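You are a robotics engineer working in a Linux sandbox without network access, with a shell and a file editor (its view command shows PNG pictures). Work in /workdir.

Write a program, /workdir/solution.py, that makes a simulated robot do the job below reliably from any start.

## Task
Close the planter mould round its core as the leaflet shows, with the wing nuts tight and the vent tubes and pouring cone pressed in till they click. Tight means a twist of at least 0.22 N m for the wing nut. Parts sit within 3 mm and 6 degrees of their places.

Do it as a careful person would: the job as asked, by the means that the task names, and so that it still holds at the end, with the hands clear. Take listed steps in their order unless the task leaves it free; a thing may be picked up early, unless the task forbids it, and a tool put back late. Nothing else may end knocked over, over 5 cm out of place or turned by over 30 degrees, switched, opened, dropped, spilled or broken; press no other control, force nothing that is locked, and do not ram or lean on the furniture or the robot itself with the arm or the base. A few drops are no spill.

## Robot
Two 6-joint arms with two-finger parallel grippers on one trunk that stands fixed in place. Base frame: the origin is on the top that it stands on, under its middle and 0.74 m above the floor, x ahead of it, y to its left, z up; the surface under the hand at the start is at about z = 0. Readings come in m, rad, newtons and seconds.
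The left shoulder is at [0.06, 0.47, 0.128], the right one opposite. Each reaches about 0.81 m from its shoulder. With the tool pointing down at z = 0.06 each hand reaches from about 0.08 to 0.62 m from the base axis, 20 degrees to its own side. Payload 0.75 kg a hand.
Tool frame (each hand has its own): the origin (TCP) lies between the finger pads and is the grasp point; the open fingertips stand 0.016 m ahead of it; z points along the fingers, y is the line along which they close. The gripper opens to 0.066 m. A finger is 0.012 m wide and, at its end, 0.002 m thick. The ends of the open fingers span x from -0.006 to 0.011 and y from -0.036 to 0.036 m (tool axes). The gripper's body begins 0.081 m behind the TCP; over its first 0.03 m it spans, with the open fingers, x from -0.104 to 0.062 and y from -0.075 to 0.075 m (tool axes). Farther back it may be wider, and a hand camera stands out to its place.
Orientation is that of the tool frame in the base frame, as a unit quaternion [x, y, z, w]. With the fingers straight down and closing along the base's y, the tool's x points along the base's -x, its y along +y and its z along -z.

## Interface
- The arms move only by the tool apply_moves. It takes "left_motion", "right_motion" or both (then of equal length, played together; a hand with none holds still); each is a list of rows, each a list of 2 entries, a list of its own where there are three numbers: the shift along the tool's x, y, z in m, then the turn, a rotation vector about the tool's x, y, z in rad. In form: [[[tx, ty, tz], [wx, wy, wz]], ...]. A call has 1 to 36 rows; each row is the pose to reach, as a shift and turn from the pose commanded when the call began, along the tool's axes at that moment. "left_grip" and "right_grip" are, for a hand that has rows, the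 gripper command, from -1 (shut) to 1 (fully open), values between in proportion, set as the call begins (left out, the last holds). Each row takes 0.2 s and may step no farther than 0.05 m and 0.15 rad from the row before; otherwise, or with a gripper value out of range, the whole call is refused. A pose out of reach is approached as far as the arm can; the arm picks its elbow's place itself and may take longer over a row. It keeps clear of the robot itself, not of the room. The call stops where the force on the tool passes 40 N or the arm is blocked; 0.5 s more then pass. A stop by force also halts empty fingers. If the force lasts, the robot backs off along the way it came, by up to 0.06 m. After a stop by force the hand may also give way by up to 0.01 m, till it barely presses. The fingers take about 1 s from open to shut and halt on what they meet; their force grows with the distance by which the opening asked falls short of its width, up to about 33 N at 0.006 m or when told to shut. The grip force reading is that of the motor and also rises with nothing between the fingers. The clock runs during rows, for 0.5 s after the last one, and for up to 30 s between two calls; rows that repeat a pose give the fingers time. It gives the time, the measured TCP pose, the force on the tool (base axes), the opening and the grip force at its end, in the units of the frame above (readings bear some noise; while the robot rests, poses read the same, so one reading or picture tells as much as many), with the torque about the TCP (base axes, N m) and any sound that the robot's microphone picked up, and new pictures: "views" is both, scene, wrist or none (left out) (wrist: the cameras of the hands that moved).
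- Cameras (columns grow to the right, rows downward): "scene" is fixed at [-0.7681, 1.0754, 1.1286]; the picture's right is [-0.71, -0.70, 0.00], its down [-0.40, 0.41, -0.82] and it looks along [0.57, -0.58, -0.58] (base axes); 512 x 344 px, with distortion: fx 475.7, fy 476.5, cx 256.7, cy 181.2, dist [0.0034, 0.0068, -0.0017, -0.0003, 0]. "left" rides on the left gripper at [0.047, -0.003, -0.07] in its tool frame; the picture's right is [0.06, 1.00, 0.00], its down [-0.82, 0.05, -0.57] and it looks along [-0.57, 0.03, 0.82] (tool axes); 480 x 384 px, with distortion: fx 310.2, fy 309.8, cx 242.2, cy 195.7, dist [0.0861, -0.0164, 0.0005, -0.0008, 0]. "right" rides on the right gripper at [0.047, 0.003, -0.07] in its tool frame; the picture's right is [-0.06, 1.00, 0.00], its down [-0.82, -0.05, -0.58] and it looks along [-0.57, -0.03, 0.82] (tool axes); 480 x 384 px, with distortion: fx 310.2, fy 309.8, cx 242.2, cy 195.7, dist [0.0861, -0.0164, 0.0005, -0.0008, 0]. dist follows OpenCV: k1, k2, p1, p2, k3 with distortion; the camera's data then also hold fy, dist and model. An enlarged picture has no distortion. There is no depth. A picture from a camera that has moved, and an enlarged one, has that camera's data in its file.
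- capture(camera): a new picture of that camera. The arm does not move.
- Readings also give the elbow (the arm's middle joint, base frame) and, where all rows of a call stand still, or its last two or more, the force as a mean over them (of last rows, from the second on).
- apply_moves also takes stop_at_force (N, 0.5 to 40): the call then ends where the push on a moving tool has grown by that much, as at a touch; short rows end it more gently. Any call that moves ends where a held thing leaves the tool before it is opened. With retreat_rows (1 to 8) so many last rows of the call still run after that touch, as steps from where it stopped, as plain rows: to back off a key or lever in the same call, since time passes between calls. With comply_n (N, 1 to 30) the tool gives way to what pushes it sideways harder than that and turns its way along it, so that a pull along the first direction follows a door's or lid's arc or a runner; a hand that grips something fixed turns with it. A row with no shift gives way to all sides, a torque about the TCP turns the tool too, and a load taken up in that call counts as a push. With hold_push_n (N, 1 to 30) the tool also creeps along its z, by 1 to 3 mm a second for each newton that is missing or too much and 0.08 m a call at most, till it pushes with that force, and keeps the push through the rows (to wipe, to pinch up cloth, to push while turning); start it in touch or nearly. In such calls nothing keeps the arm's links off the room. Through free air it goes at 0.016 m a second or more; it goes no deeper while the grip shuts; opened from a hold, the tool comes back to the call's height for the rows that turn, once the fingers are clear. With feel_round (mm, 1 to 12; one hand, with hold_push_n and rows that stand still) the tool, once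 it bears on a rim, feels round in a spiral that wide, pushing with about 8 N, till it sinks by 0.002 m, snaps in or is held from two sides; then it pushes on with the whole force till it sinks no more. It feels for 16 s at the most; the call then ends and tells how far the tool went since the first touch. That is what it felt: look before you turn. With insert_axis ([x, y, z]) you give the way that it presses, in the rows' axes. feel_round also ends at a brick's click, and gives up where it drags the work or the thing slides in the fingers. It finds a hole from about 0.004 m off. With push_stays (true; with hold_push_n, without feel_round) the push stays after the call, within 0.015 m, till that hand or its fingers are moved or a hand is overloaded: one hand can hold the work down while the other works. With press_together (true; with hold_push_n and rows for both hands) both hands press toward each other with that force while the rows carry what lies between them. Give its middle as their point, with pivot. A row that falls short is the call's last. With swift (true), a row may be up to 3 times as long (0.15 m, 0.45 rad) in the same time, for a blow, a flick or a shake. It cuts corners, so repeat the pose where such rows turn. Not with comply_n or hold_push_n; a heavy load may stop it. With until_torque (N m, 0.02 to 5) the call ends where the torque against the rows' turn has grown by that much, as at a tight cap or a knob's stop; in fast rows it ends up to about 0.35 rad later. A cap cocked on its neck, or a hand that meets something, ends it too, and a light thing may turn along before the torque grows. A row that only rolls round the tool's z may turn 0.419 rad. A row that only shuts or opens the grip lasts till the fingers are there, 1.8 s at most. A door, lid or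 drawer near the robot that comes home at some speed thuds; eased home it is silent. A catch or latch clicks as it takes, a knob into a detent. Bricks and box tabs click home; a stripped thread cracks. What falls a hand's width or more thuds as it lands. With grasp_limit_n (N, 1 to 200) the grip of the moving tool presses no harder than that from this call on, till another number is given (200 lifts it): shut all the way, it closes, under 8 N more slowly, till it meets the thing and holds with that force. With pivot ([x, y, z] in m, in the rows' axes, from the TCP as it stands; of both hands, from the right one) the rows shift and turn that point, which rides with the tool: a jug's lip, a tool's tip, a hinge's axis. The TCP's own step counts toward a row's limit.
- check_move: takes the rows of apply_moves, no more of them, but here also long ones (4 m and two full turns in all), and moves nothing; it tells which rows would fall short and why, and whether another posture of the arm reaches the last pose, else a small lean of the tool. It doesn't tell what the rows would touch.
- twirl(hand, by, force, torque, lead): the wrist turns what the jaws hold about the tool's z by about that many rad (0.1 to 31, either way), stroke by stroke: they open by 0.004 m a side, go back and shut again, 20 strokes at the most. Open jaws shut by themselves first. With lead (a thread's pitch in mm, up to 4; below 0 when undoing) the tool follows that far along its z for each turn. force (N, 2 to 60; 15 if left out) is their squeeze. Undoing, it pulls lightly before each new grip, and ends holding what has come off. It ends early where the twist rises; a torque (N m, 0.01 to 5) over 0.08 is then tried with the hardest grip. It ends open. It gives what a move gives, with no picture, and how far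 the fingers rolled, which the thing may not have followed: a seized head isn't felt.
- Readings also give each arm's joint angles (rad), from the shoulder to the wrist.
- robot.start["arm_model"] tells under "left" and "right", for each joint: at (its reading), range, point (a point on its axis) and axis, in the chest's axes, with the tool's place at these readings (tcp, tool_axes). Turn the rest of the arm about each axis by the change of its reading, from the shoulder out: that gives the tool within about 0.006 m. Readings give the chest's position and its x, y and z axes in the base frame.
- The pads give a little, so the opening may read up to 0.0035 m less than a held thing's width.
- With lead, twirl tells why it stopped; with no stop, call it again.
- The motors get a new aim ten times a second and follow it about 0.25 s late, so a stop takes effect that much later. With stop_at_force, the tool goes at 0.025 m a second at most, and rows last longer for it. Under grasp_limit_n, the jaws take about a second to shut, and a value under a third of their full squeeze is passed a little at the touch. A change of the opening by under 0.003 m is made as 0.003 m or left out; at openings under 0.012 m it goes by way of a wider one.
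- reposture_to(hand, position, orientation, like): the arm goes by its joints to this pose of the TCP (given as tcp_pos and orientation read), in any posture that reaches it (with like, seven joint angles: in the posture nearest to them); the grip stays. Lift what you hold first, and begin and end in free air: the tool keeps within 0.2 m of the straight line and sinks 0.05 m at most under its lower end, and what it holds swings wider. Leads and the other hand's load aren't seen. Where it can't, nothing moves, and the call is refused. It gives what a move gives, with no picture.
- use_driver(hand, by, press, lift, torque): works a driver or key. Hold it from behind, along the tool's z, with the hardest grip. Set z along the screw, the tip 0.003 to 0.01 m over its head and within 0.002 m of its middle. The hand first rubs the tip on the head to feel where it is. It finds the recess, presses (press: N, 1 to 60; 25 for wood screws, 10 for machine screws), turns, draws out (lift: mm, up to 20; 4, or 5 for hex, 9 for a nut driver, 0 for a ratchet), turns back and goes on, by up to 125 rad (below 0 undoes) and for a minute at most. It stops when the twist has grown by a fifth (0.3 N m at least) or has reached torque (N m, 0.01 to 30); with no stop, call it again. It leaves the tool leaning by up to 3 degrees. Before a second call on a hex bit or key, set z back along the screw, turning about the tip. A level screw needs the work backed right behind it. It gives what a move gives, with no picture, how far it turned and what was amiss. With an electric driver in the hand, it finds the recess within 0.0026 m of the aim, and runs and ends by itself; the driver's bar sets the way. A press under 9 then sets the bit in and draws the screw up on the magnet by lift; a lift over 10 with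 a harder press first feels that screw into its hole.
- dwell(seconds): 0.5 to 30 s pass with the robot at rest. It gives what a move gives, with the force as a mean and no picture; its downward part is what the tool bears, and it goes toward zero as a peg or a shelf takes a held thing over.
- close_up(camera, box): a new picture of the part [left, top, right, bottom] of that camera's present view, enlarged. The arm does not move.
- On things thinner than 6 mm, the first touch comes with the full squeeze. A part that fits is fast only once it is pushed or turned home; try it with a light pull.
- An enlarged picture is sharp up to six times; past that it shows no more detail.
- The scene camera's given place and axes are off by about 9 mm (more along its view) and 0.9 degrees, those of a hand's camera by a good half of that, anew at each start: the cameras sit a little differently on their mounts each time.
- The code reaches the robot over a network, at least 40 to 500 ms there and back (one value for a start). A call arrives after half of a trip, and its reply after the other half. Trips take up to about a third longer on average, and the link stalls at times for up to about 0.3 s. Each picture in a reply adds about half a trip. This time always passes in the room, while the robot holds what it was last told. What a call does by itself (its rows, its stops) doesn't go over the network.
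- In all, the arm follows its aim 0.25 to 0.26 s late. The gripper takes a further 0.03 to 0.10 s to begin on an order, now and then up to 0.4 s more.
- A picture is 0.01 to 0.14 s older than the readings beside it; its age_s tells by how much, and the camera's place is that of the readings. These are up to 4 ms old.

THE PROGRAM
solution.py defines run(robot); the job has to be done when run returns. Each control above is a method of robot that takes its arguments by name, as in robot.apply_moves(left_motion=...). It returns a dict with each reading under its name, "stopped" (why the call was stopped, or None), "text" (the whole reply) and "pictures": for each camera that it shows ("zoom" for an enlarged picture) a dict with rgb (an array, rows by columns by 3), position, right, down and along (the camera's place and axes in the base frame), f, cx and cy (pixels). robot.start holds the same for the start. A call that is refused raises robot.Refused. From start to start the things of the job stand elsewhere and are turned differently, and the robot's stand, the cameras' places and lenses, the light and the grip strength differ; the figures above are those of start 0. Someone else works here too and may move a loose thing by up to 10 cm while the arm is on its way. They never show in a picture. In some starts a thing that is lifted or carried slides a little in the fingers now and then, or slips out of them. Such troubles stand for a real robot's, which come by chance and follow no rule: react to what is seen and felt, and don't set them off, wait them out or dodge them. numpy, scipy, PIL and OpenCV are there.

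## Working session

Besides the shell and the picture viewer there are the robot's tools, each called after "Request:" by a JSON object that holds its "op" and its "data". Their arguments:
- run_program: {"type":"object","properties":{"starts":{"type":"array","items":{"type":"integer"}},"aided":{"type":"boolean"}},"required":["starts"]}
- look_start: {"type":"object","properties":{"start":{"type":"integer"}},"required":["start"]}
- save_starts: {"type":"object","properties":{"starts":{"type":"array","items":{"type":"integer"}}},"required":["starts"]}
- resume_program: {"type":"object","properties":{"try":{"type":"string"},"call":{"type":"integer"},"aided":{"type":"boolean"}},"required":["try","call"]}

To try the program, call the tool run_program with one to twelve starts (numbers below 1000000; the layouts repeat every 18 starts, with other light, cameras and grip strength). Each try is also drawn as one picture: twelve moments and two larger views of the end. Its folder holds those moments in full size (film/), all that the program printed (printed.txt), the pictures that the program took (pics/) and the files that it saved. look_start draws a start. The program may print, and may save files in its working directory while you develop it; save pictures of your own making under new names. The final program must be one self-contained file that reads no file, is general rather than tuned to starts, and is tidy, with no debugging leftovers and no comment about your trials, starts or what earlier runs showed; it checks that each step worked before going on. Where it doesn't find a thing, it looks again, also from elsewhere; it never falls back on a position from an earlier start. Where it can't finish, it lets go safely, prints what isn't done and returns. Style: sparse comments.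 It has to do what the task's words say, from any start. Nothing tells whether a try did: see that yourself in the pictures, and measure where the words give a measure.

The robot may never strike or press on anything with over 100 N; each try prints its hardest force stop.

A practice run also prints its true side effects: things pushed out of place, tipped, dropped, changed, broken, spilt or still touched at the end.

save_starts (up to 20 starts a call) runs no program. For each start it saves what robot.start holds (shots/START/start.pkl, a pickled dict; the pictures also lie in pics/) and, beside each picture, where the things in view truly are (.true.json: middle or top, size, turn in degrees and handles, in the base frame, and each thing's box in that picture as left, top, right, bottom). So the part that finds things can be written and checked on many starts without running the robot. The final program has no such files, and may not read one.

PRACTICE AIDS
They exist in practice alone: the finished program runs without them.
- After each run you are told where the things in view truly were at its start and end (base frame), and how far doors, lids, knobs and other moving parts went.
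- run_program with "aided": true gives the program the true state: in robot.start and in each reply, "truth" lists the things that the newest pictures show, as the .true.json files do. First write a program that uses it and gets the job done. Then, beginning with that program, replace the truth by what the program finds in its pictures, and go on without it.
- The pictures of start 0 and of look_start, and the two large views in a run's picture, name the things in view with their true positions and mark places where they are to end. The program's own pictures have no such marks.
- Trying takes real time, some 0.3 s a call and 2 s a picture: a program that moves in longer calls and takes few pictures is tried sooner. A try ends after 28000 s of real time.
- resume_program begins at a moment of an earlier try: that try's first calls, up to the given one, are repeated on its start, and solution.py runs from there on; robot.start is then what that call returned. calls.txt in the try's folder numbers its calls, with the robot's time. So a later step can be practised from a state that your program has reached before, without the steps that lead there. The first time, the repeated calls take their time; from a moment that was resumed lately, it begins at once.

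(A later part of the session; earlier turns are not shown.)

Request:
{"op": "run_program", "data": {"starts": [124,125,126,127,128,129,130,131,132,133,134,135]}}

```text
start 124: the program ran to its end; ended at 1632 s after 804 calls; force stops 0; side effects: none; picture: runs/054_start124/film.png
truly, at the start (base frame, m): mould plate middle [0.23, 0.087, 0.063], turned -100.0 degrees; mould core middle [0.408, 0.058, 0.035], turned 88.0 degrees; mould quarter middle [0.199, 0.251, 0.045], turned 89.0 degrees; flange clip middle [0.298, 0.415, 0.047], turned 85.0 degrees; mould quarter middle [0.158, 0.365, 0.045], turned 163.0 degrees; flange clip middle [0.35, 0.411, 0.047], turned 85.0 degrees; mould quarter middle [0.402, 0.291, 0.045], turned 28.0 degrees; mould quarter middle [0.185, 0.574, 0.045], turned 56.0 degrees; mould lid middle [0.223, -0.156, 0.015], turned -177.0 degrees; vent tube middle [0.478, -0.397, 0.007], turned 170.0 degrees; wing nut middle [0.241, -0.471, 0.009], turned -78.0 degrees; vent tube middle [0.499, -0.363, 0.007], turned -71.0 degrees; wing nut middle [0.445, -0.369, 0.009], turned -27.0 degrees; vent tube middle [0.087, -0.246, 0.007], turned 94.0 degrees; vent tube middle [0.44, -0.285, 0.007], turned -27.0 degrees; pouring cone middle [0.513, -0.207, 0.028], turned 110.0 degrees
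truly, at the end (base frame, m): mould plate middle [0.23, 0.087, 0.063], turned -100.0 degrees; mould core middle [0.23, 0.087, 0.058], turned 110.0 degrees; mould quarter middle [0.195, 0.137, 0.063], turned 125.0 degrees; flange clip middle [0.244, 0.168, 0.06], turned 80.0 degrees; mould quarter middle [0.18, 0.052, 0.063], turned -145.0 degrees; flange clip middle [0.148, 0.101, 0.06], turned 170.0 degrees; mould quarter middle [0.264, 0.038, 0.063], turned -55.0 degrees; flange clip middle [0.215, 0.007, 0.06], turned -100.0 degrees; mould quarter middle [0.28, 0.122, 0.063], turned 36.0 degrees; flange clip middle [0.311, 0.073, 0.06], turned -10.0 degrees; mould lid middle [0.229, 0.088, 0.123], turned 80.0 degrees; wing nut middle [0.284, 0.01, 0.128], turned 162.0 degrees; vent tube middle [0.271, 0.081, 0.134], turned -31.0 degrees; wing nut middle [0.153, 0.033, 0.128], turned 145.0 degrees; vent tube middle [0.221, 0.046, 0.134], turned -83.0 degrees; wing nut middle [0.306, 0.141, 0.128], turned -95.0 degrees
The mould is closed.

start 125: the program ran to its end; ended at 1883 s after 853 calls; force stops 0; side effects: none; picture: runs/054_start125/film.png
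truly, at the start (base frame, m): mould plate middle [0.249, 0.049, 0.063], turned -86.0 degrees; mould core middle [0.44, -0.029, 0.035], turned 115.0 degrees; mould quarter middle [0.175, 0.257, 0.045], turned -83.0 degrees; flange clip middle [0.215, 0.448, 0.047], turned 110.0 degrees; mould quarter middle [0.25, 0.345, 0.045], turned 84.0 degrees; flange clip middle [0.263, 0.466, 0.047], turned 110.0 degrees; mould quarter middle [0.334, 0.221, 0.045], turned 106.0 degrees; flange clip middle [0.312, 0.484, 0.047], turned 110.0 degrees; mould quarter middle [0.494, 0.393, 0.045], turned 121.0 degrees; flange clip middle [0.361, 0.501, 0.047], turned 110.0 degrees; mould lid middle [0.232, -0.164, 0.015], turned -96.0 degrees; wing nut middle [0.025, -0.147, 0.009], turned -84.0 degrees; vent tube middle [0.266, -0.376, 0.007], turned 27.0 degrees; wing nut middle [0.237, -0.304, 0.009], turned 100.0 degrees; vent tube middle [0.194, -0.319, 0.007], turned 74.0 degrees; vent tube middle [0.478, 0.059, 0.007], turned -93.0 degrees
truly, at the end (base frame, m): mould plate middle [0.248, 0.049, 0.063], turned -86.0 degrees; mould core middle [0.248, 0.05, 0.058], turned 153.0 degrees; mould quarter middle [0.209, 0.003, 0.063], turned -131.0 degrees; flange clip middle [0.254, -0.034, 0.06], turned -86.0 degrees; mould quarter middle [0.294, 0.009, 0.063], turned -40.0 degrees; flange clip middle [0.242, 0.132, 0.06], turned 94.0 degrees; mould quarter middle [0.202, 0.089, 0.063], turned 139.0 degrees; flange clip middle [0.33, 0.055, 0.06], turned 4.0 degrees; mould quarter middle [0.288, 0.096, 0.063], turned 49.0 degrees; flange clip middle [0.166, 0.042, 0.06], turned -176.0 degrees; mould lid middle [0.248, 0.05, 0.123], turned -86.0 degrees; wing nut middle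 [0.32, -0.012, 0.128], turned -166.0 degrees; vent tube middle [0.245, 0.093, 0.134], turned 114.0 degrees; wing nut middle [0.187, -0.022, 0.128], turned 79.0 degrees; vent tube middle [0.251, 0.007, 0.134], turned -84.0 degrees; wing nut middle [0.177, 0.111, 0.128], turned 115.0 degrees
Setback with the clip: a clip did not sit right.
The mould is closed.

start 126: the program ran to its end; ended at 1671 s after 814 calls; force stops 0; side effects: none; picture: runs/054_start126/film.png
truly, at the start (base frame, m): mould plate middle [0.176, 0.083, 0.063], turned 97.0 degrees; mould core middle [0.387, 0.102, 0.035], turned -165.0 degrees; mould quarter middle [0.243, 0.255, 0.045], turned -94.0 degrees; mould quarter middle [0.389, 0.212, 0.045], turned -67.0 degrees; flange clip middle [0.321, 0.456, 0.047], turned 102.0 degrees; mould quarter middle [0.065, 0.297, 0.045], turned 167.0 degrees; flange clip middle [0.372, 0.467, 0.047], turned 102.0 degrees; mould quarter middle [0.402, 0.336, 0.045], turned -165.0 degrees; flange clip middle [0.423, 0.478, 0.047], turned 102.0 degrees; mould lid middle [0.17, -0.159, 0.015], turned -101.0 degrees; vent tube middle [0.209, -0.327, 0.007], turned 79.0 degrees; wing nut middle [0.284, -0.429, 0.009], turned -66.0 degrees; vent tube middle [0.409, -0.416, 0.007], turned 123.0 degrees; wing nut middle [0.459, -0.168, 0.009], turned -155.0 degrees; vent tube middle [0.172, -0.299, 0.007], turned -30.0 degrees; wing nut middle [0.095, -0.312, 0.009], turned 49.0 degrees
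truly, at the end (base frame, m): mould plate middle [0.176, 0.083, 0.063], turned 97.0 degrees; mould core middle [0.176, 0.083, 0.058], turned 167.0 degrees; mould quarter middle [0.224, 0.046, 0.063], turned -39.0 degrees; flange clip middle [0.094, 0.074, 0.06], turned -173.0 degrees; mould quarter middle [0.138, 0.036, 0.063], turned -128.0 degrees; flange clip middle [0.258, 0.092, 0.06], turned 7.0 degrees; mould quarter middle [0.128, 0.121, 0.063], turned 142.0 degrees; flange clip middle [0.166, 0.165, 0.06], turned 97.0 degrees; mould quarter middle [0.213, 0.131, 0.063], turned 51.0 degrees; flange clip middle [0.186, 0.002, 0.06], turned -83.0 degrees; mould lid middle [0.175, 0.083, 0.123], turned -83.0 degrees; wing nut middle [0.249, 0.025, 0.128], turned 153.0 degrees; vent tube middle [0.17, 0.126, 0.134], turned 3.0 degrees; wing nut middle [0.102, 0.141, 0.128], turned 40.0 degrees; vent tube middle [0.181, 0.041, 0.134], turned -80.0 degrees; wing nut middle [0.117, 0.009, 0.128], turned 63.0 degrees
Setback with the wing nut: a wing nut went missing.
Setback with the wing nut: a wing nut went missing.
The mould is closed.

start 127: the program ran to its end; ended at 1537 s after 730 calls; force stops 0; side effects: none; picture: runs/054_start127/film.png
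truly, at the start (base frame, m): mould plate middle [0.242, 0.02, 0.063], turned 102.0 degrees; mould core middle [0.424, 0.058, 0.035], turned -76.0 degrees; mould quarter middle [0.267, 0.222, 0.045], turned -24.0 degrees; flange clip middle [0.207, 0.401, 0.047], turned 98.0 degrees; mould quarter middle [0.076, 0.243, 0.045], turned -103.0 degrees; flange clip middle [0.259, 0.408, 0.047], turned 98.0 degrees; mould quarter middle [0.433, 0.203, 0.045], turned -92.0 degrees; flange clip middle [0.31, 0.415, 0.047], turned 98.0 degrees; mould quarter middle [0.436, 0.32, 0.045], turned 73.0 degrees; flange clip middle [0.362, 0.422, 0.047], turned 98.0 degrees; mould lid middle [0.07, -0.258, 0.015], turned 31.0 degrees; wing nut middle [0.552, -0.318, 0.009], turned 46.0 degrees; vent tube middle [0.279, -0.153, 0.007], turned 175.0 degrees; wing nut middle [0.325, -0.542, 0.009], turned -160.0 degrees; wing nut middle [0.255, -0.311, 0.009], turned -29.0 degrees; vent tube middle [0.321, -0.286, 0.007], turned -153.0 degrees
truly, at the end (base frame, m): mould plate middle [0.242, 0.019, 0.063], turned 101.0 degrees; mould core middle [0.242, 0.019, 0.058], turned -90.0 degrees; mould quarter middle [0.209, -0.032, 0.063], turned -123.0 degrees; flange clip middle [0.259, -0.062, 0.06], turned -78.0 degrees; mould quarter middle [0.293, -0.015, 0.063], turned -33.0 degrees; flange clip middle [0.161, 0.003, 0.06], turned -169.0 degrees; mould quarter middle [0.191, 0.053, 0.063], turned 147.0 degrees; flange clip middle [0.226, 0.1, 0.06], turned 102.0 degrees; mould quarter middle [0.276, 0.07, 0.063], turned 56.0 degrees; flange clip middle [0.323, 0.035, 0.06], turned 11.0 degrees; mould lid middle [0.241, 0.019, 0.123], turned 101.0 degrees; wing nut middle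 [0.294, 0.097, 0.128], turned -72.0 degrees; vent tube middle [0.233, 0.061, 0.134], turned -176.0 degrees; wing nut middle [0.32, -0.033, 0.128], turned -166.0 degrees; vent tube middle [0.199, 0.01, 0.134], turned -123.0 degrees; wing nut middle [0.19, -0.059, 0.128], turned 72.0 degrees
The mould is closed.

start 128: the program ran to its end; ended at 1737 s after 876 calls; force stops 0; side effects: none; picture: runs/054_start128/film.png
truly, at the start (base frame, m): mould plate middle [0.287, 0.007, 0.063], turned 180.0 degrees; mould core middle [0.461, -0.077, 0.035], turned 121.0 degrees; mould quarter middle [0.381, 0.21, 0.045], turned -9.0 degrees; flange clip middle [0.228, 0.402, 0.047], turned 105.0 degrees; mould quarter middle [0.59, 0.389, 0.045], turned 169.0 degrees; flange clip middle [0.279, 0.415, 0.047], turned 105.0 degrees; mould quarter middle [0.101, 0.143, 0.045], turned -170.0 degrees; flange clip middle [0.329, 0.429, 0.047], turned 105.0 degrees; mould quarter middle [0.271, 0.214, 0.045], turned 42.0 degrees; flange clip middle [0.379, 0.442, 0.047], turned 105.0 degrees; mould lid middle [0.286, -0.197, 0.015], turned -88.0 degrees; wing nut middle [0.1, -0.267, 0.009], turned 35.0 degrees; vent tube middle [0.494, 0.031, 0.006], turned -87.0 degrees; wing nut middle [0.341, -0.316, 0.009], turned 101.0 degrees; vent tube middle [0.163, -0.224, 0.007], turned 97.0 degrees; wing nut middle [0.338, -0.377, 0.009], turned 58.0 degrees
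truly, at the end (base frame, m): mould plate middle [0.32, -0.032, 0.063], turned -179.0 degrees; mould core middle [0.32, -0.032, 0.058], turned 153.0 degrees; mould quarter middle [0.364, -0.074, 0.063], turned -44.0 degrees; flange clip middle [0.322, -0.115, 0.06], turned -89.0 degrees; mould quarter middle [0.278, -0.076, 0.063], turned -134.0 degrees; flange clip middle [0.318, 0.05, 0.06], turned 93.0 degrees; mould quarter middle [0.362, 0.011, 0.063], turned 46.0 degrees; flange clip middle [0.237, -0.034, 0.06], turned -176.0 degrees; mould quarter middle [0.276, 0.01, 0.063], turned 136.0 degrees; flange clip middle [0.403, -0.031, 0.06], turned 0.0 degrees; mould lid middle [0.322, -0.032, 0.123], turned -89.0 degrees; wing nut middle [0.388, -0.097, 0.128], turned 127.0 degrees; vent tube middle [0.279, -0.033, 0.134], turned -163.0 degrees; wing nut middle [0.386, 0.036, 0.128], turned -157.0 degrees; vent tube middle [0.365, -0.031, 0.134], turned -65.0 degrees; wing nut middle [0.255, -0.1, 0.128], turned 88.0 degrees
Setback with the wing nut: the fingers did not close on a wing nut.
Setback with the vent tube: no clear way for the left arm.
Setback with the vent tube: the mould was not where it had been.
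The mould is closed.

start 129: the program ran to its end; ended at 1854 s after 925 calls; force stops 0; side effects: none; picture: runs/054_start129/film.png
truly, at the start (base frame, m): mould plate middle [0.285, 0.02, 0.063], turned 167.0 degrees; mould core middle [0.47, -0.034, 0.035], turned -32.0 degrees; mould quarter middle [0.231, 0.221, 0.045], turned -58.0 degrees; flange clip middle [0.253, 0.387, 0.047], turned 95.0 degrees; mould quarter middle [0.022, 0.331, 0.045], turned 49.0 degrees; flange clip middle [0.305, 0.391, 0.047], turned 95.0 degrees; mould quarter middle [0.408, 0.23, 0.045], turned -45.0 degrees; flange clip middle [0.357, 0.396, 0.047], turned 95.0 degrees; mould quarter middle [0.597, 0.331, 0.045], turned -50.0 degrees; flange clip middle [0.408, 0.401, 0.047], turned 95.0 degrees; mould lid middle [0.152, -0.24, 0.015], turned 31.0 degrees; wing nut middle [0.51, -0.267, 0.009], turned -19.0 degrees; vent tube middle [0.332, -0.348, 0.007], turned 136.0 degrees; wing nut middle [0.327, -0.148, 0.009], turned -91.0 degrees; vent tube middle [0.309, -0.265, 0.007], turned -132.0 degrees; wing nut middle [0.517, -0.102, 0.009], turned 174.0 degrees
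truly, at the end (base frame, m): mould plate middle [0.285, 0.02, 0.063], turned 167.0 degrees; mould core middle [0.285, 0.02, 0.058], turned -22.0 degrees; mould quarter middle [0.317, -0.031, 0.063], turned -57.0 degrees; flange clip middle [0.267, -0.061, 0.06], turned -103.0 degrees; mould quarter middle [0.234, -0.012, 0.063], turned -148.0 degrees; flange clip middle [0.365, 0.001, 0.06], turned -13.0 degrees; mould quarter middle [0.253, 0.072, 0.063], turned 122.0 degrees; flange clip middle [0.205, 0.038, 0.06], turned 168.0 degrees; mould quarter middle [0.336, 0.053, 0.063], turned 32.0 degrees; flange clip middle [0.304, 0.101, 0.06], turned 77.0 degrees; mould lid middle [0.286, 0.021, 0.123], turned 77.0 degrees; wing nut middle [0.335, -0.059, 0.128], turned 142.0 degrees; vent tube middle [0.244, 0.031, 0.134], turned -144.0 degrees; wing nut middle [0.235, 0.1, 0.128], turned 12.0 degrees; vent tube middle [0.328, 0.012, 0.134], turned -109.0 degrees; wing nut middle [0.205, -0.03, 0.128], turned 79.0 degrees
Setback with the quarter: the fingers did not get round a quarter.
The mould is closed.

start 130: the program ran to its end; ended at 1793 s after 843 calls; force stops 0; side effects: none; picture: runs/054_start130/film.png
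truly, at the start (base frame, m): mould plate middle [0.213, 0.003, 0.063], turned -65.0 degrees; mould core middle [0.446, 0.121, 0.035], turned 13.0 degrees; mould quarter middle [0.299, 0.276, 0.045], turned -113.0 degrees; flange clip middle [0.333, 0.433, 0.047], turned 73.0 degrees; mould quarter middle [0.107, 0.262, 0.045], turned -21.0 degrees; flange clip middle [0.383, 0.418, 0.047], turned 73.0 degrees; mould quarter middle [0.464, 0.21, 0.045], turned 80.0 degrees; flange clip middle [0.433, 0.404, 0.047], turned 73.0 degrees; mould quarter middle [0.493, 0.298, 0.045], turned -97.0 degrees; flange clip middle [0.483, 0.389, 0.047], turned 73.0 degrees; mould lid middle [0.293, -0.244, 0.015], turned -91.0 degrees; wing nut middle [0.595, -0.357, 0.009], turned 173.0 degrees; vent tube middle [0.46, -0.215, 0.007], turned -95.0 degrees; wing nut middle [0.531, -0.371, 0.009], turned 1.0 degrees; vent tube middle [0.475, 0.063, 0.007], turned -33.0 degrees; wing nut middle [0.199, -0.519, 0.009], turned 123.0 degrees
truly, at the end (base frame, m): mould plate middle [0.211, 0.001, 0.063], turned -65.0 degrees; mould core middle [0.211, 0.001, 0.058], turned -40.0 degrees; mould quarter middle [0.232, 0.058, 0.063], turned 69.0 degrees; flange clip middle [0.137, -0.035, 0.06], turned -155.0 degrees; flange clip middle [0.247, -0.074, 0.06], turned -64.0 degrees; mould quarter middle [0.269, -0.02, 0.063], turned -20.0 degrees; flange clip middle [0.177, 0.076, 0.06], turned 114.0 degrees; mould quarter middle [0.154, 0.022, 0.063], turned 160.0 degrees; flange clip middle [0.286, 0.036, 0.06], turned 28.0 degrees; mould lid middle [0.211, 0.0, 0.123], turned -65.0 degrees; wing nut middle [0.3, -0.031, 0.128], turned -166.0 degrees; vent tube middle [0.46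, -0.215, 0.007], turned -95.0 degrees; wing nut middle [0.179, -0.088, 0.128], turned 165.0 degrees; vent tube middle [0.475, 0.063, 0.007], turned -33.0 degrees; wing nut middle [0.123, 0.033, 0.128], turned 164.0 degrees; vent tube middle [0.506, -0.201, 0.007], turned -170.0 degrees
Setback with the wing nut: the fingers did not close on a wing nut.
Setback with the wing nut: a wing nut went missing.
Setback with the wing nut: the left arm was stopped on its way.
Setback with the wing nut: the left arm was stopped on its way.
Setback with the wing nut: the left arm was stopped on its way.
Setback with the wing nut: the left arm was stopped on its way.
Setback with the wing nut: the left arm was stopped on its way.
Setback with the wing nut: the left arm was stopped on its way.
Setback with the wing nut: the left arm was stopped on its way.
Setback with the wing nut: the left arm was stopped on its way.
Setback with the wing nut: the left arm was stopped on its way.
Setback with the wing nut: the left arm was stopped on its way.
Setback with the wing nut: the left arm was stopped on its way.
Setback with the wing nut: the left arm was stopped on its way.
Stopped: the left arm was stopped on its way.
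Not done: 1 x wing nut, 4 x vent tube, 1 x pouring cone.

start 131: the program ran to its end; ended at 1743 s after 861 calls; force stops 0; side effects: none; picture: runs/054_start131/film.png
truly, at the start (base frame, m): mould plate middle [0.253, 0.092, 0.063], turned 86.0 degrees; mould core middle [0.485, 0.042, 0.035], turned 180.0 degrees; mould quarter middle [0.054, 0.166, 0.045], turned -43.0 degrees; mould quarter middle [0.171, 0.293, 0.045], turned 14.0 degrees; flange clip middle [0.272, 0.478, 0.047], turned 72.0 degrees; mould quarter middle [0.358, 0.291, 0.045], turned -173.0 degrees; flange clip middle [0.322, 0.462, 0.047], turned 72.0 degrees; mould quarter middle [0.451, 0.276, 0.045], turned -151.0 degrees; flange clip middle [0.371, 0.446, 0.047], turned 72.0 degrees; mould lid middle [0.137, -0.138, 0.015], turned -9.0 degrees; wing nut middle [0.196, -0.449, 0.009], turned -44.0 degrees; vent tube middle [0.457, -0.377, 0.007], turned -109.0 degrees; wing nut middle [0.07, -0.342, 0.009], turned 80.0 degrees; vent tube middle [0.493, -0.02, 0.007], turned -32.0 degrees; wing nut middle [0.601, -0.271, 0.009], turned 122.0 degrees; vent tube middle [0.494, -0.206, 0.007], turned -91.0 degrees
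truly, at the end (base frame, m): mould plate middle [0.253, 0.091, 0.063], turned 86.0 degrees; mould core middle [0.253, 0.092, 0.058], turned -158.0 degrees; flange clip middle [0.248, 0.009, 0.06], turned -94.0 degrees; mould quarter middle [0.299, 0.131, 0.063], turned 41.0 degrees; flange clip middle [0.17, 0.097, 0.06], turned 177.0 degrees; mould quarter middle [0.213, 0.137, 0.063], turned 131.0 degrees; flange clip middle [0.258, 0.173, 0.06], turned 86.0 degrees; mould quarter middle [0.207, 0.051, 0.063], turned -139.0 degrees; flange clip middle [0.335, 0.086, 0.06], turned -4.0 degrees; mould lid middle [0.252, 0.091, 0.123], turned -4.0 degrees; wing nut middle [0.182, 0.03, 0.128], turned 150.0 degrees; vent tube middle [0.255, 0.133, 0.134], turned 58.0 degrees; wing nut middle [0.324, 0.153, 0.128], turned -90.0 degrees; vent tube middle [0.295, 0.087, 0.134], turned -12.0 degrees; wing nut middle [0.191, 0.163, 0.128], turned 64.0 degrees; vent tube middle [0.249, 0.048, 0.134], turned -93.0 degrees
The mould is closed.

start 132: the program ran to its end; ended at 2070 s after 980 calls; force stops 0; side effects: none; picture: runs/054_start132/film.png
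truly, at the start (base frame, m): mould plate middle [0.246, 0.035, 0.063], turned 85.0 degrees; mould core middle [0.447, 0.062, 0.035], turned 159.0 degrees; mould quarter middle [0.224, 0.216, 0.045], turned 111.0 degrees; mould quarter middle [0.247, 0.481, 0.045], turned 92.0 degrees; flange clip middle [0.28, 0.386, 0.047], turned 94.0 degrees; mould quarter middle [0.438, 0.163, 0.045], turned 99.0 degrees; flange clip middle [0.332, 0.389, 0.047], turned 94.0 degrees; mould quarter middle [0.412, 0.265, 0.045], turned 74.0 degrees; flange clip middle [0.383, 0.393, 0.047], turned 94.0 degrees; mould lid middle [0.256, -0.195, 0.015], turned -104.0 degrees; wing nut middle [0.123, -0.346, 0.009], turned -131.0 degrees; vent tube middle [0.432, -0.473, 0.007], turned 14.0 degrees; wing nut middle [0.178, -0.386, 0.009], turned 96.0 degrees; vent tube middle [0.418, -0.043, 0.007], turned 131.0 degrees; wing nut middle [0.249, -0.443, 0.009], turned 34.0 degrees; vent tube middle [0.264, -0.321, 0.007], turned -151.0 degrees
truly, at the end (base frame, m): mould plate middle [0.247, 0.035, 0.063], turned 85.0 degrees; mould core middle [0.247, 0.035, 0.058], turned 126.0 degrees; mould quarter middle [0.208, 0.082, 0.063], turned 130.0 degrees; flange clip middle [0.328, 0.027, 0.06], turned -6.0 degrees; mould quarter middle [0.2, -0.004, 0.063], turned -142.0 degrees; flange clip middle [0.255, 0.118, 0.06], turned 85.0 degrees; mould quarter middle [0.285, -0.012, 0.063], turned -50.0 degrees; flange clip middle [0.238, -0.048, 0.06], turned -95.0 degrees; mould quarter middle [0.293, 0.074, 0.063], turned 39.0 degrees; flange clip middle [0.165, 0.043, 0.06], turned 175.0 degrees; mould lid middle [0.248, 0.036, 0.123], turned -95.0 degrees; wing nut middle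 [0.319, 0.095, 0.128], turned -146.0 degrees; vent tube middle [0.244, -0.007, 0.134], turned -81.0 degrees; wing nut middle [0.174, -0.025, 0.128], turned 28.0 degrees; vent tube middle [0.205, 0.04, 0.134], turned -5.0 degrees; wing nut middle [0.187, 0.108, 0.128], turned 108.0 degrees
Setback with the vent tube: the vent tube sits too crookedly in the fingers.
The mould is closed.

start 133: the program ran to its end; ended at 2083 s after 902 calls; force stops 0; side effects: pm vent block was pushed out of place; picture: runs/054_start133/film.png
truly, at the start (base frame, m): mould plate middle [0.306, 0.022, 0.063], turned -93.0 degrees; mould core middle [0.475, 0.021, 0.035], turned 66.0 degrees; mould quarter middle [0.265, 0.212, 0.045], turned 163.0 degrees; mould quarter middle [0.148, 0.206, 0.045], turned -46.0 degrees; flange clip middle [0.313, 0.436, 0.047], turned 91.0 degrees; mould quarter middle [0.384, 0.224, 0.045], turned 168.0 degrees; flange clip middle [0.365, 0.437, 0.047], turned 91.0 degrees; mould quarter middle [0.541, 0.327, 0.045], turned -71.0 degrees; flange clip middle [0.417, 0.438, 0.047], turned 91.0 degrees; mould lid middle [0.279, -0.194, 0.015], turned -80.0 degrees; wing nut middle [0.14, -0.08, 0.009], turned 119.0 degrees; vent tube middle [0.456, -0.131, 0.007], turned -80.0 degrees; wing nut middle [0.306, -0.392, 0.009], turned 147.0 degrees; vent tube middle [0.364, -0.33, 0.007], turned -149.0 degrees; wing nut middle [0.072, -0.193, 0.009], turned -135.0 degrees; vent tube middle [0.366, -0.377, 0.007], turned 48.0 degrees
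truly, at the end (base frame, m): mould plate middle [0.306, 0.022, 0.063], turned -93.0 degrees; mould core middle [0.305, 0.022, 0.058], turned 24.0 degrees; mould quarter middle [0.425, -0.227, 0.023], turned -164.0 degrees; flange clip middle [0.303, -0.06, 0.06], turned -93.0 degrees; mould quarter middle [0.261, -0.019, 0.063], turned -137.0 degrees; flange clip middle [0.311, 0.105, 0.06], turned 85.0 degrees; mould quarter middle [0.265, 0.067, 0.063], turned 132.0 degrees; flange clip middle [0.497, -0.281, 0.015], turned 7.0 degrees; mould quarter middle [0.495, -0.216, 0.073], turned 13.0 degrees; flange clip middle [0.223, 0.026, 0.06], turned 178.0 degrees; mould lid middle [0.279, -0.194, 0.015], turned -80.0 degrees; wing nut middle [0.14, -0.08, 0.009], turned 119.0 degrees; vent tube middle [0.451, -0.143, 0.007], turned -161.0 degrees; wing nut middle [0.306, -0.392, 0.009], turned 147.0 degrees; vent tube middle [0.364, -0.33, 0.007], turned -149.0 degrees; wing nut middle [0.072, -0.193, 0.009], turned -135.0 degrees
Setback with the quarter: a quarter went missing.
Setback with the clip: a clip did not sit right.
Setback with the clip: the mould was not where it had been.
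While clearing the hands: a clip went missing.
Setback with the clip: the mould was not where it had been.
Setback with the clip: a clip went missing.
Setback with the clip: a clip went missing.
Setback with the clip: a clip went missing.
Setback with the clip: a clip was not found.
Setback with the clip: a clip lies where it cannot be taken.
Setback with the clip: a clip went missing.
Setback with the clip: a clip was not found.
Setback with the clip: a clip was not found.
Setback with the clip: a clip lies where it cannot be taken.
Setback with the clip: a clip went missing.
Setback with the clip: a clip was not found.
Stopped: a clip was not found.
Not done: 1 x clip, 1 x lid, 4 x wing nut, 4 x vent tube, 1 x pouring cone.

start 134: the program ran to its end; ended at 1780 s after 860 calls; force stops 0; side effects: none; picture: runs/054_start134/film.png
truly, at the start (base frame, m): mould plate middle [0.31, 0.008, 0.063], turned -90.0 degrees; mould core middle [0.473, -0.024, 0.035], turned -24.0 degrees; mould quarter middle [0.216, 0.222, 0.045], turned -84.0 degrees; flange clip middle [0.236, 0.385, 0.047], turned 93.0 degrees; mould quarter middle [0.491, 0.307, 0.045], turned 83.0 degrees; flange clip middle [0.288, 0.388, 0.047], turned 93.0 degrees; mould quarter middle [0.419, 0.199, 0.045], turned 134.0 degrees; flange clip middle [0.34, 0.391, 0.047], turned 93.0 degrees; mould quarter middle [0.288, 0.495, 0.045], turned 44.0 degrees; flange clip middle [0.392, 0.393, 0.047], turned 93.0 degrees; mould lid middle [0.093, -0.161, 0.015], turned 74.0 degrees; wing nut middle [0.071, -0.298, 0.009], turned 173.0 degrees; vent tube middle [0.159, -0.001, 0.007], turned 106.0 degrees; wing nut middle [0.581, -0.367, 0.009], turned 162.0 degrees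; vent tube middle [0.432, -0.453, 0.007], turned 150.0 degrees; wing nut middle [0.512, -0.292, 0.009], turned 118.0 degrees
truly, at the end (base frame, m): mould plate middle [0.31, 0.008, 0.063], turned -90.0 degrees; mould core middle [0.31, 0.008, 0.058], turned 13.0 degrees; mould quarter middle [0.353, -0.035, 0.063], turned -45.0 degrees; flange clip middle [0.31, -0.075, 0.06], turned -90.0 degrees; mould quarter middle [0.353, 0.051, 0.063], turned 45.0 degrees; flange clip middle [0.393, 0.008, 0.06], turned -1.0 degrees; mould quarter middle [0.267, 0.051, 0.063], turned 135.0 degrees; flange clip middle [0.228, 0.009, 0.06], turned 180.0 degrees; mould quarter middle [0.267, -0.035, 0.063], turned -135.0 degrees; flange clip middle [0.311, 0.091, 0.06], turned 90.0 degrees; mould lid middle [0.31, 0.009, 0.123], turned 91.0 degrees; wing nut middle [0.243, 0.074, 0.128], turned 111.0 degrees; vent tube middle [0.309, 0.052, 0.134], turned 172.0 degrees; wing nut middle [0.377, -0.058, 0.128], turned -174.0 degrees; vent tube middle [0.31, -0.034, 0.134], turned -91.0 degrees; wing nut middle [0.376, 0.074, 0.128], turned -86.0 degrees
Setback with the quarter: the fingers did not get round a quarter.
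Setback with the quarter: the fingers did not get round a quarter.
The mould is closed.

start 135: the program ran to its end; ended at 2451 s after 965 calls; force stops 0; side effects: none; picture: runs/054_start135/film.png
truly, at the start (base frame, m): mould plate middle [0.239, 0.093, 0.063], turned -175.0 degrees; mould core middle [0.488, -0.07, 0.035], turned 117.0 degrees; mould quarter middle [0.269, 0.251, 0.045], turned 97.0 degrees; mould quarter middle [0.093, 0.329, 0.045], turned 61.0 degrees; flange clip middle [0.312, 0.471, 0.047], turned 102.0 degrees; mould quarter middle [0.432, 0.239, 0.045], turned -27.0 degrees; flange clip middle [0.363, 0.482, 0.047], turned 102.0 degrees; mould quarter middle [0.442, 0.378, 0.045], turned 78.0 degrees; flange clip middle [0.414, 0.493, 0.047], turned 102.0 degrees; mould lid middle [0.173, -0.121, 0.015], turned -87.0 degrees; wing nut middle [0.27, -0.307, 0.009], turned 169.0 degrees; vent tube middle [0.376, -0.448, 0.007], turned 141.0 degrees; wing nut middle [0.487, -0.423, 0.009], turned -142.0 degrees; vent tube middle [0.462, -0.195, 0.007], turned 94.0 degrees; wing nut middle [0.199, -0.343, 0.009], turned -51.0 degrees; vent tube middle [0.395, -0.288, 0.029], turned 74.0 degrees
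truly, at the end (base frame, m): mould plate middle [0.239, 0.093, 0.063], turned -175.0 degrees; mould core middle [0.239, 0.093, 0.058], turned 149.0 degrees; mould quarter middle [0.192, 0.132, 0.063], turned 141.0 degrees; flange clip middle [0.247, 0.012, 0.06], turned -85.0 degrees; mould quarter middle [0.2, 0.047, 0.063], turned -129.0 degrees; flange clip middle [0.157, 0.085, 0.06], turned -174.0 degrees; mould quarter middle [0.286, 0.054, 0.063], turned -40.0 degrees; flange clip middle [0.232, 0.176, 0.06], turned 95.0 degrees; mould quarter middle [0.278, 0.14, 0.063], turned 50.0 degrees; flange clip middle [0.321, 0.1, 0.06], turned 6.0 degrees; mould lid middle [0.24, 0.093, 0.123], turned -84.0 degrees; wing nut middle [0.167, 0.153, 0.128], turned 61.0 degrees; vent tube middle [0.244, 0.05, 0.134], turned -80.0 degrees; wing nut middle [0.311, 0.033, 0.128], turned 171.0 degrees; vent tube middle [0.283, 0.097, 0.134], turned -43.0 degrees; wing nut middle [0.299, 0.165, 0.128], turned -76.0 degrees
Setback with the wing nut: a wing nut went missing.
Setback with the vent tube: the vent tube did not go in.
Setback with the vent tube: a vent tube went missing.
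Setback with the vent tube: the vent tube sits too crookedly in the fingers.
The mould is closed.
```

```bash
cd /workdir; for d in runs/054_start*; do echo $d $(stat -c %y $d/film.png | cut -c12-19) first $(ls -tr --time-style=+%T -l $d/pics | sed -n 3p | awk '{print $6}') last $(ls -t --time-style=+%T -l $d/pics | sed -n 2p | awk '{print $6}') n $(ls $d/pics/*.png | wc -l); done; for d in runs/050_start11[2-5] runs/050_start12[0-3] runs/052_*; do echo $d $(stat -c %y $d/film.png | cut -c12-19) first $(ls -tr --time-style=+%T -l $d/pics | sed -n 3p | awk '{print $6}') last $(ls -t --time-style=+%T -l $d/pics | sed -n 2p | awk '{print $6}'); done; tail -60 runs/054_start130/calls.txt | cut -c1-200
```

```text
runs/054_start124 00:00:00 first 00:00:00 last 00:00:00 n 149
runs/054_start125 00:00:00 first 00:00:00 last 00:00:00 n 160
runs/054_start126 00:00:00 first 00:00:00 last 00:00:00 n 169
runs/054_start127 00:00:00 first 00:00:00 last 00:00:00 n 146
runs/054_start128 00:00:00 first 00:00:00 last 00:00:00 n 157
runs/054_start129 00:00:00 first 00:00:00 last 00:00:00 n 172
runs/054_start130 00:00:00 first 00:00:00 last 00:00:00 n 210
runs/054_start131 00:00:00 first 00:00:00 last 00:00:00 n 165
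runs/054_start132 00:00:00 first 00:00:00 last 00:00:00 n 190
runs/054_start133 00:00:00 first 00:00:00 last 00:00:00 n 315
runs/054_start134 00:00:00 first 00:00:00 last 00:00:00 n 163
runs/054_start135 00:00:00 first 00:00:00 last 00:00:00 n 201
runs/050_start112 00:00:00 first 00:00:00 last 00:00:00
runs/050_start113 00:00:00 first 00:00:00 last 00:00:00
runs/050_start114 00:00:00 first 00:00:00 last 00:00:00
runs/050_start115 00:00:00 first 00:00:00 last 00:00:00
runs/050_start120 00:00:00 first 00:00:00 last 00:00:00
runs/050_start121 00:00:00 first 00:00:00 last 00:00:00
runs/050_start122 00:00:00 first 00:00:00 last 00:00:00
runs/050_start123 00:00:00 first 00:00:00 last 00:00:00
runs/052_start113 00:00:00 first 00:00:00 last 00:00:00
runs/052_start116 00:00:00 first 00:00:00 last 00:00:00
runs/052_start120 00:00:00 first 00:00:00 last 00:00:00
784 1691.4 s apply_moves
785 1692.2 s reposture_to
786 1695.1 s apply_moves
787 1695.9 s reposture_to
788 1699.1 s apply_moves
789 1700.0 s apply_moves
790 1700.8 s apply_moves
791 1701.8 s reposture_to
792 1704.7 s apply_moves
793 1705.5 s reposture_to
794 1708.3 s apply_moves
795 1709.2 s reposture_to
796 1712.3 s apply_moves
797 1713.1 s apply_moves
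798 1714.0 s apply_moves
799 1715.0 s reposture_to
800 1718.3 s apply_moves
801 1719.1 s reposture_to
802 1722.2 s apply_moves
803 1723.0 s reposture_to
804 1726.2 s apply_moves
805 1727.0 s apply_moves
806 1727.9 s apply_moves
807 1728.8 s reposture_to
808 1731.7 s apply_moves
809 1732.5 s reposture_to
810 1735.3 s apply_moves
811 1736.2 s reposture_to
812 1739.3 s apply_moves
813 1740.3 s apply_moves
814 1741.2 s apply_moves
815 1742.1 s reposture_to
816 1745.2 s apply_moves
817 1746.0 s reposture_to
818 1748.9 s apply_moves
819 1749.7 s reposture_to
820 1752.6 s apply_moves
821 1753.4 s apply_moves
822 1754.3 s apply_moves
823 1755.2 s reposture_to
824 1758.3 s apply_moves
825 1759.1 s reposture_to
826 1762.2 s apply_moves
827 1763.0 s reposture_to
828 1766.2 s apply_moves
829 1767.0 s apply_moves
830 1767.9 s apply_moves
831 1768.8 s reposture_to
832 1771.7 s apply_moves
833 1772.5 s reposture_to
834 1775.5 s apply_moves
835 1776.3 s reposture_to
836 1779.2 s apply_moves
837 1780.0 s apply_moves
838 1780.9 s apply_moves
839 1782.0 s apply_moves
840 1782.9 s apply_moves
841 1783.8 s reposture_to
842 1791.2 s apply_moves
843 1792.8 s apply_moves
```

View /workdir/runs/054_start130/film.png

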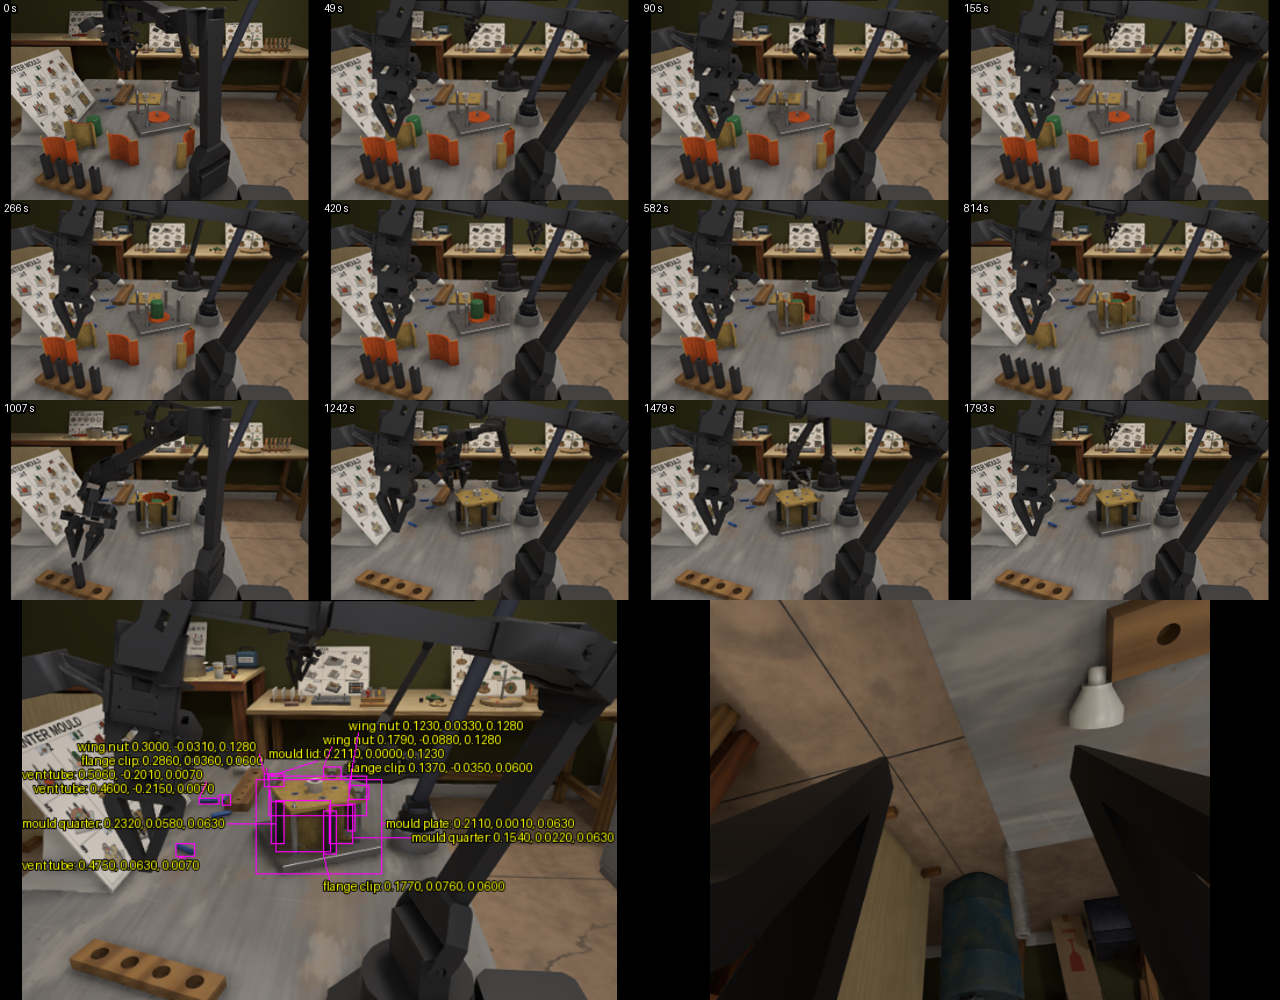

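```bash
cd /workdir; sed -n 1,239p src/d_arm.py | grep -n -A48 "def follow"; sed -n 640,790p runs/054_start130/calls.txt | awk '{printf "%s:%s:%s%s ", $1,$2,$4,(NF>4?"["$5" "$6" "$7" "$8"]":"")}'; echo; cat dev/t_seq.py; ls runs/054_start130; ls runs/054_start130/pics | tail -50 | grep png | tr '\n' ' '
```

```text
191:    def follow(self, path, touching=False, **args):
192-        """Goes through joint angles, leading each joint by its friction."""
193-        commands, at, command, run = [], self.q, self.command, np.zeros(6)
194-        for q in path:
195-            moves = abs(q - at) > 0.004
196-            way = np.where(moves, np.sign(q - at), self.way)
197-            if not commands:
198-                commands.append(command + 0.8 * (self.aim(at, way) - self.aim(at, self.way)))
199-            run = np.where(way == self.way, run, 0) + moves * abs(q - at)
200-            at, command, self.way = np.where(moves, q, at), np.where(moves, self.aim(q, way), command), way
201-            commands.append(command)
202-        done = self.send(commands, **args)
203-        if done and not touching:
204-            self.learn(run > NUDGE, 0.25)
205-        return done
206-
207-    def jacobian(self, point):
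208-        q = self.q + 1e-5 * np.eye(6)
209-        return np.array([np.r_[apply(T, point) - apply(self.tool, point), rotvec(T @ inv(self.tool))]
210-                         for T in self.fk(q)]).T / 1e-5
211-
212-    def error(self, T, point=(0, 0, 0)):
213-        """The shift of a point of the tool and the turn that are missing to pose T, in base axes."""
214-        return np.r_[apply(T, point) - apply(self.tool, point), rotvec(T @ inv(self.tool))]
215-
216-    def settle(self, T, point=(0, 0, 0), level=0.5 * MM, height=1.5 * MM, tilt=0.8 * DEG, tries=10):
217-        """Each move of a joint ends a little off by chance, so only the joints that matter are moved again."""
218-        weight = 1 / np.array([level, level, height, tilt, tilt, tilt])
219-        for _ in range(tries):
220-            e = weight * self.error(T, point)
221-            if max(norm(e[:2]), abs(e[2]), norm(e[3:])) < 1:
222-                return True
223-            J = weight[:, None] * self.jacobian(point)
224-            plans = []
225-            for joints in SUBSETS:
226-                d = np.linalg.lstsq(J[:, joints], e, rcond=None)[0]
227-                plans.append((norm(e - J[:, joints] @ d) ** 2 + (0.0018 * norm(J[:, joints])) ** 2, joints, d))
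228-            _, joints, d = min(plans, key=lambda plan: plan[0])
229-            change = np.zeros(6)
230-            change[joints] = d
231-            moved = change != 0
232-            self.way = np.where(moved, np.sign(change), self.way)
233-            command = np.where(moved, self.aim(self.q + change, self.way), self.command)
234-            short = moved & ((command - self.command) * self.way < NUDGE)
235-            back = np.where(short, np.minimum(command * self.way, self.command * self.way) - NUDGE, 0) * self.way
236-            back = np.where(short, back, self.command)
237-            if self.send([back, back, command] if short.any() else [command]):
238-                self.learn(moved, 0.4)
239-        return False
640:1379.1:apply_moves 641:1382.4:apply_moves 642:1386.0:apply_moves 643:1389.2:apply_moves 644:1392.6:apply_moves 645:1395.6:apply_moves 646:1399.0:apply_moves 647:1402.0:apply_moves 648:1405.6:apply_moves 649:1408.8:apply_moves 650:1412.4:apply_moves 651:1415.6:apply_moves 652:1419.2:apply_moves 653:1422.4:apply_moves 654:1425.3:apply_moves 655:1426.2:apply_moves 656:1427.0:apply_moves 657:1428.3:apply_moves 658:1430.0:apply_moves 659:1430.0:close_up 660:1431.1:reposture_to 661:1435.4:apply_moves 662:1439.2:apply_moves 663:1439.3:close_up 664:1440.1:close_up 665:1441.4:apply_moves 666:1442.6:apply_moves 667:1443.8:apply_moves 668:1445.9:apply_moves 669:1447.1:apply_moves 670:1452.1:apply_moves 671:1453.7:apply_moves 672:1453.8:close_up 673:1455.0:apply_moves 674:1456.2:apply_moves 675:1457.4:apply_moves 676:1458.6:apply_moves 677:1459.8:apply_moves 678:1459.9:close_up 679:1461.9:apply_moves 680:1478.7:apply_moves 681:1479.5:reposture_to 682:1479.6:close_up 683:1481.0:apply_moves 684:1482.6:apply_moves 685:1487.5:apply_moves 686:1487.6:close_up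 687:1491.7:apply_moves 688:1493.3:apply_moves 689:1494.1:apply_moves 690:1497.7:apply_moves 691:1500.5:apply_moves 692:1504.1:apply_moves 693:1506.9:apply_moves 694:1510.5:apply_moves 695:1513.3:apply_moves 696:1516.9:apply_moves 697:1519.9:apply_moves 698:1523.5:apply_moves 699:1526.5:apply_moves 700:1529.9:apply_moves 701:1532.9:apply_moves 702:1536.5:apply_moves 703:1539.7:apply_moves 704:1543.3:apply_moves 705:1546.7:apply_moves 706:1550.3:apply_moves 707:1553.5:apply_moves 708:1557.1:apply_moves 709:1560.3:apply_moves 710:1563.9:apply_moves 711:1567.1:apply_moves 712:1570.7:apply_moves 713:1573.5:apply_moves 714:1576.2:apply_moves 715:1577.0:apply_moves 716:1577.8:apply_moves 717:1578.6:apply_moves 718:1579.4:apply_moves 719:1580.4:apply_moves 720:1581.4:apply_moves 721:1582.2:apply_moves 722:1583.0:apply_moves 723:1583.8:apply_moves 724:1584.6:apply_moves 725:1586.9:apply_moves 726:1588.5:apply_moves 727:1588.6:close_up 728:1590.9:reposture_to 729:1595.2:apply_moves 730:1595.3:close_up 731:1595.7:close_up 732:1597.3:apply_moves 733:1598.5:apply_moves 734:1599.7:apply_moves 735:1601.1:apply_moves 736:1604.5:apply_moves 737:1604.6:close_up 738:1606.0:apply_moves 739:1607.2:apply_moves 740:1608.8:apply_moves 741:1610.5:apply_moves 742:1617.5:apply_moves 743:1624.8:apply_moves 744:1626.0:apply_moves 745:1626.9:reposture_to 746:1629.7:apply_moves 747:1630.5:reposture_to 748:1633.5:apply_moves 749:1634.3:apply_moves 750:1635.4:apply_moves 751:1636.3:reposture_to 752:1639.0:apply_moves 753:1639.8:reposture_to 754:1642.7:apply_moves 755:1643.5:reposture_to 756:1646.4:apply_moves 757:1647.3:apply_moves 758:1648.2:apply_moves 759:1649.1:reposture_to 760:1652.2:apply_moves 761:1653.1:reposture_to 762:1655.5:apply_moves 763:1656.4:reposture_to 764:1659.2:apply_moves 765:1660.1:apply_moves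 766:1661.0:apply_moves 767:1661.9:reposture_to 768:1665.0:apply_moves 769:1665.8:reposture_to 770:1668.9:apply_moves 771:1669.8:reposture_to 772:1672.4:apply_moves 773:1673.3:apply_moves 774:1674.1:apply_moves 775:1675.1:reposture_to 776:1678.0:apply_moves 777:1678.8:reposture_to 778:1681.9:apply_moves 779:1682.7:reposture_to 780:1685.8:apply_moves 781:1686.7:apply_moves 782:1687.6:apply_moves 783:1688.5:reposture_to 784:1691.4:apply_moves 785:1692.2:reposture_to 786:1695.1:apply_moves 787:1695.9:reposture_to 788:1699.1:apply_moves 789:1700.0:apply_moves 790:1700.8:apply_moves 
import sys,glob,os,subprocess
run=sys.argv[1]; d='/workdir/runs/'+run
calls=[l.split() for l in open(d+'/calls.txt')]
pics=sorted((f for f in glob.glob(d+'/pics/*.png') if '/000_' not in f),key=lambda f:int(os.path.basename(f).split('_')[0]))
c=[x for x in calls if x[3] in('close_up','capture')]
assert len(c)==len(pics)
if len(sys.argv)==2: print(' '.join('%s@%.0f'%(x[0],float(x[1])) for x in c))
else:
    lo,hi=map(int,sys.argv[2:4]); os.makedirs('/workdir/tmp/seq',exist_ok=True); fs=[]
    for x,p in zip(c,pics):
        if lo<=int(x[0])<=hi:
            f='/workdir/tmp/seq/%s_%.0fs.png'%(x[0],float(x[1])); subprocess.run(['cp',p,f]); fs.append(f)
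    subprocess.run(['python','/workdir/dev/mont.py','/workdir/tmp/seq_%s.png'%run[-2:],sys.argv[4],sys.argv[5],'1.3']+fs); print(len(fs))
calls.txt
film
film.png
pics
printed.txt
solution.py
603_zoom.png 638_zoom.png 641_zoom.png 643_zoom.png 645_zoom.png 647_zoom.png 649_zoom.png 651_zoom.png 652_zoom.png 654_zoom.png 660_zoom.png 667_zoom.png 677_zoom.png 684_zoom.png 718_zoom.png 722_zoom.png 723_zoom.png 731_zoom.png 737_zoom.png 742_zoom.png 746_zoom.png 788_zoom.png 791_zoom.png 792_zoom.png 798_zoom.png 
```

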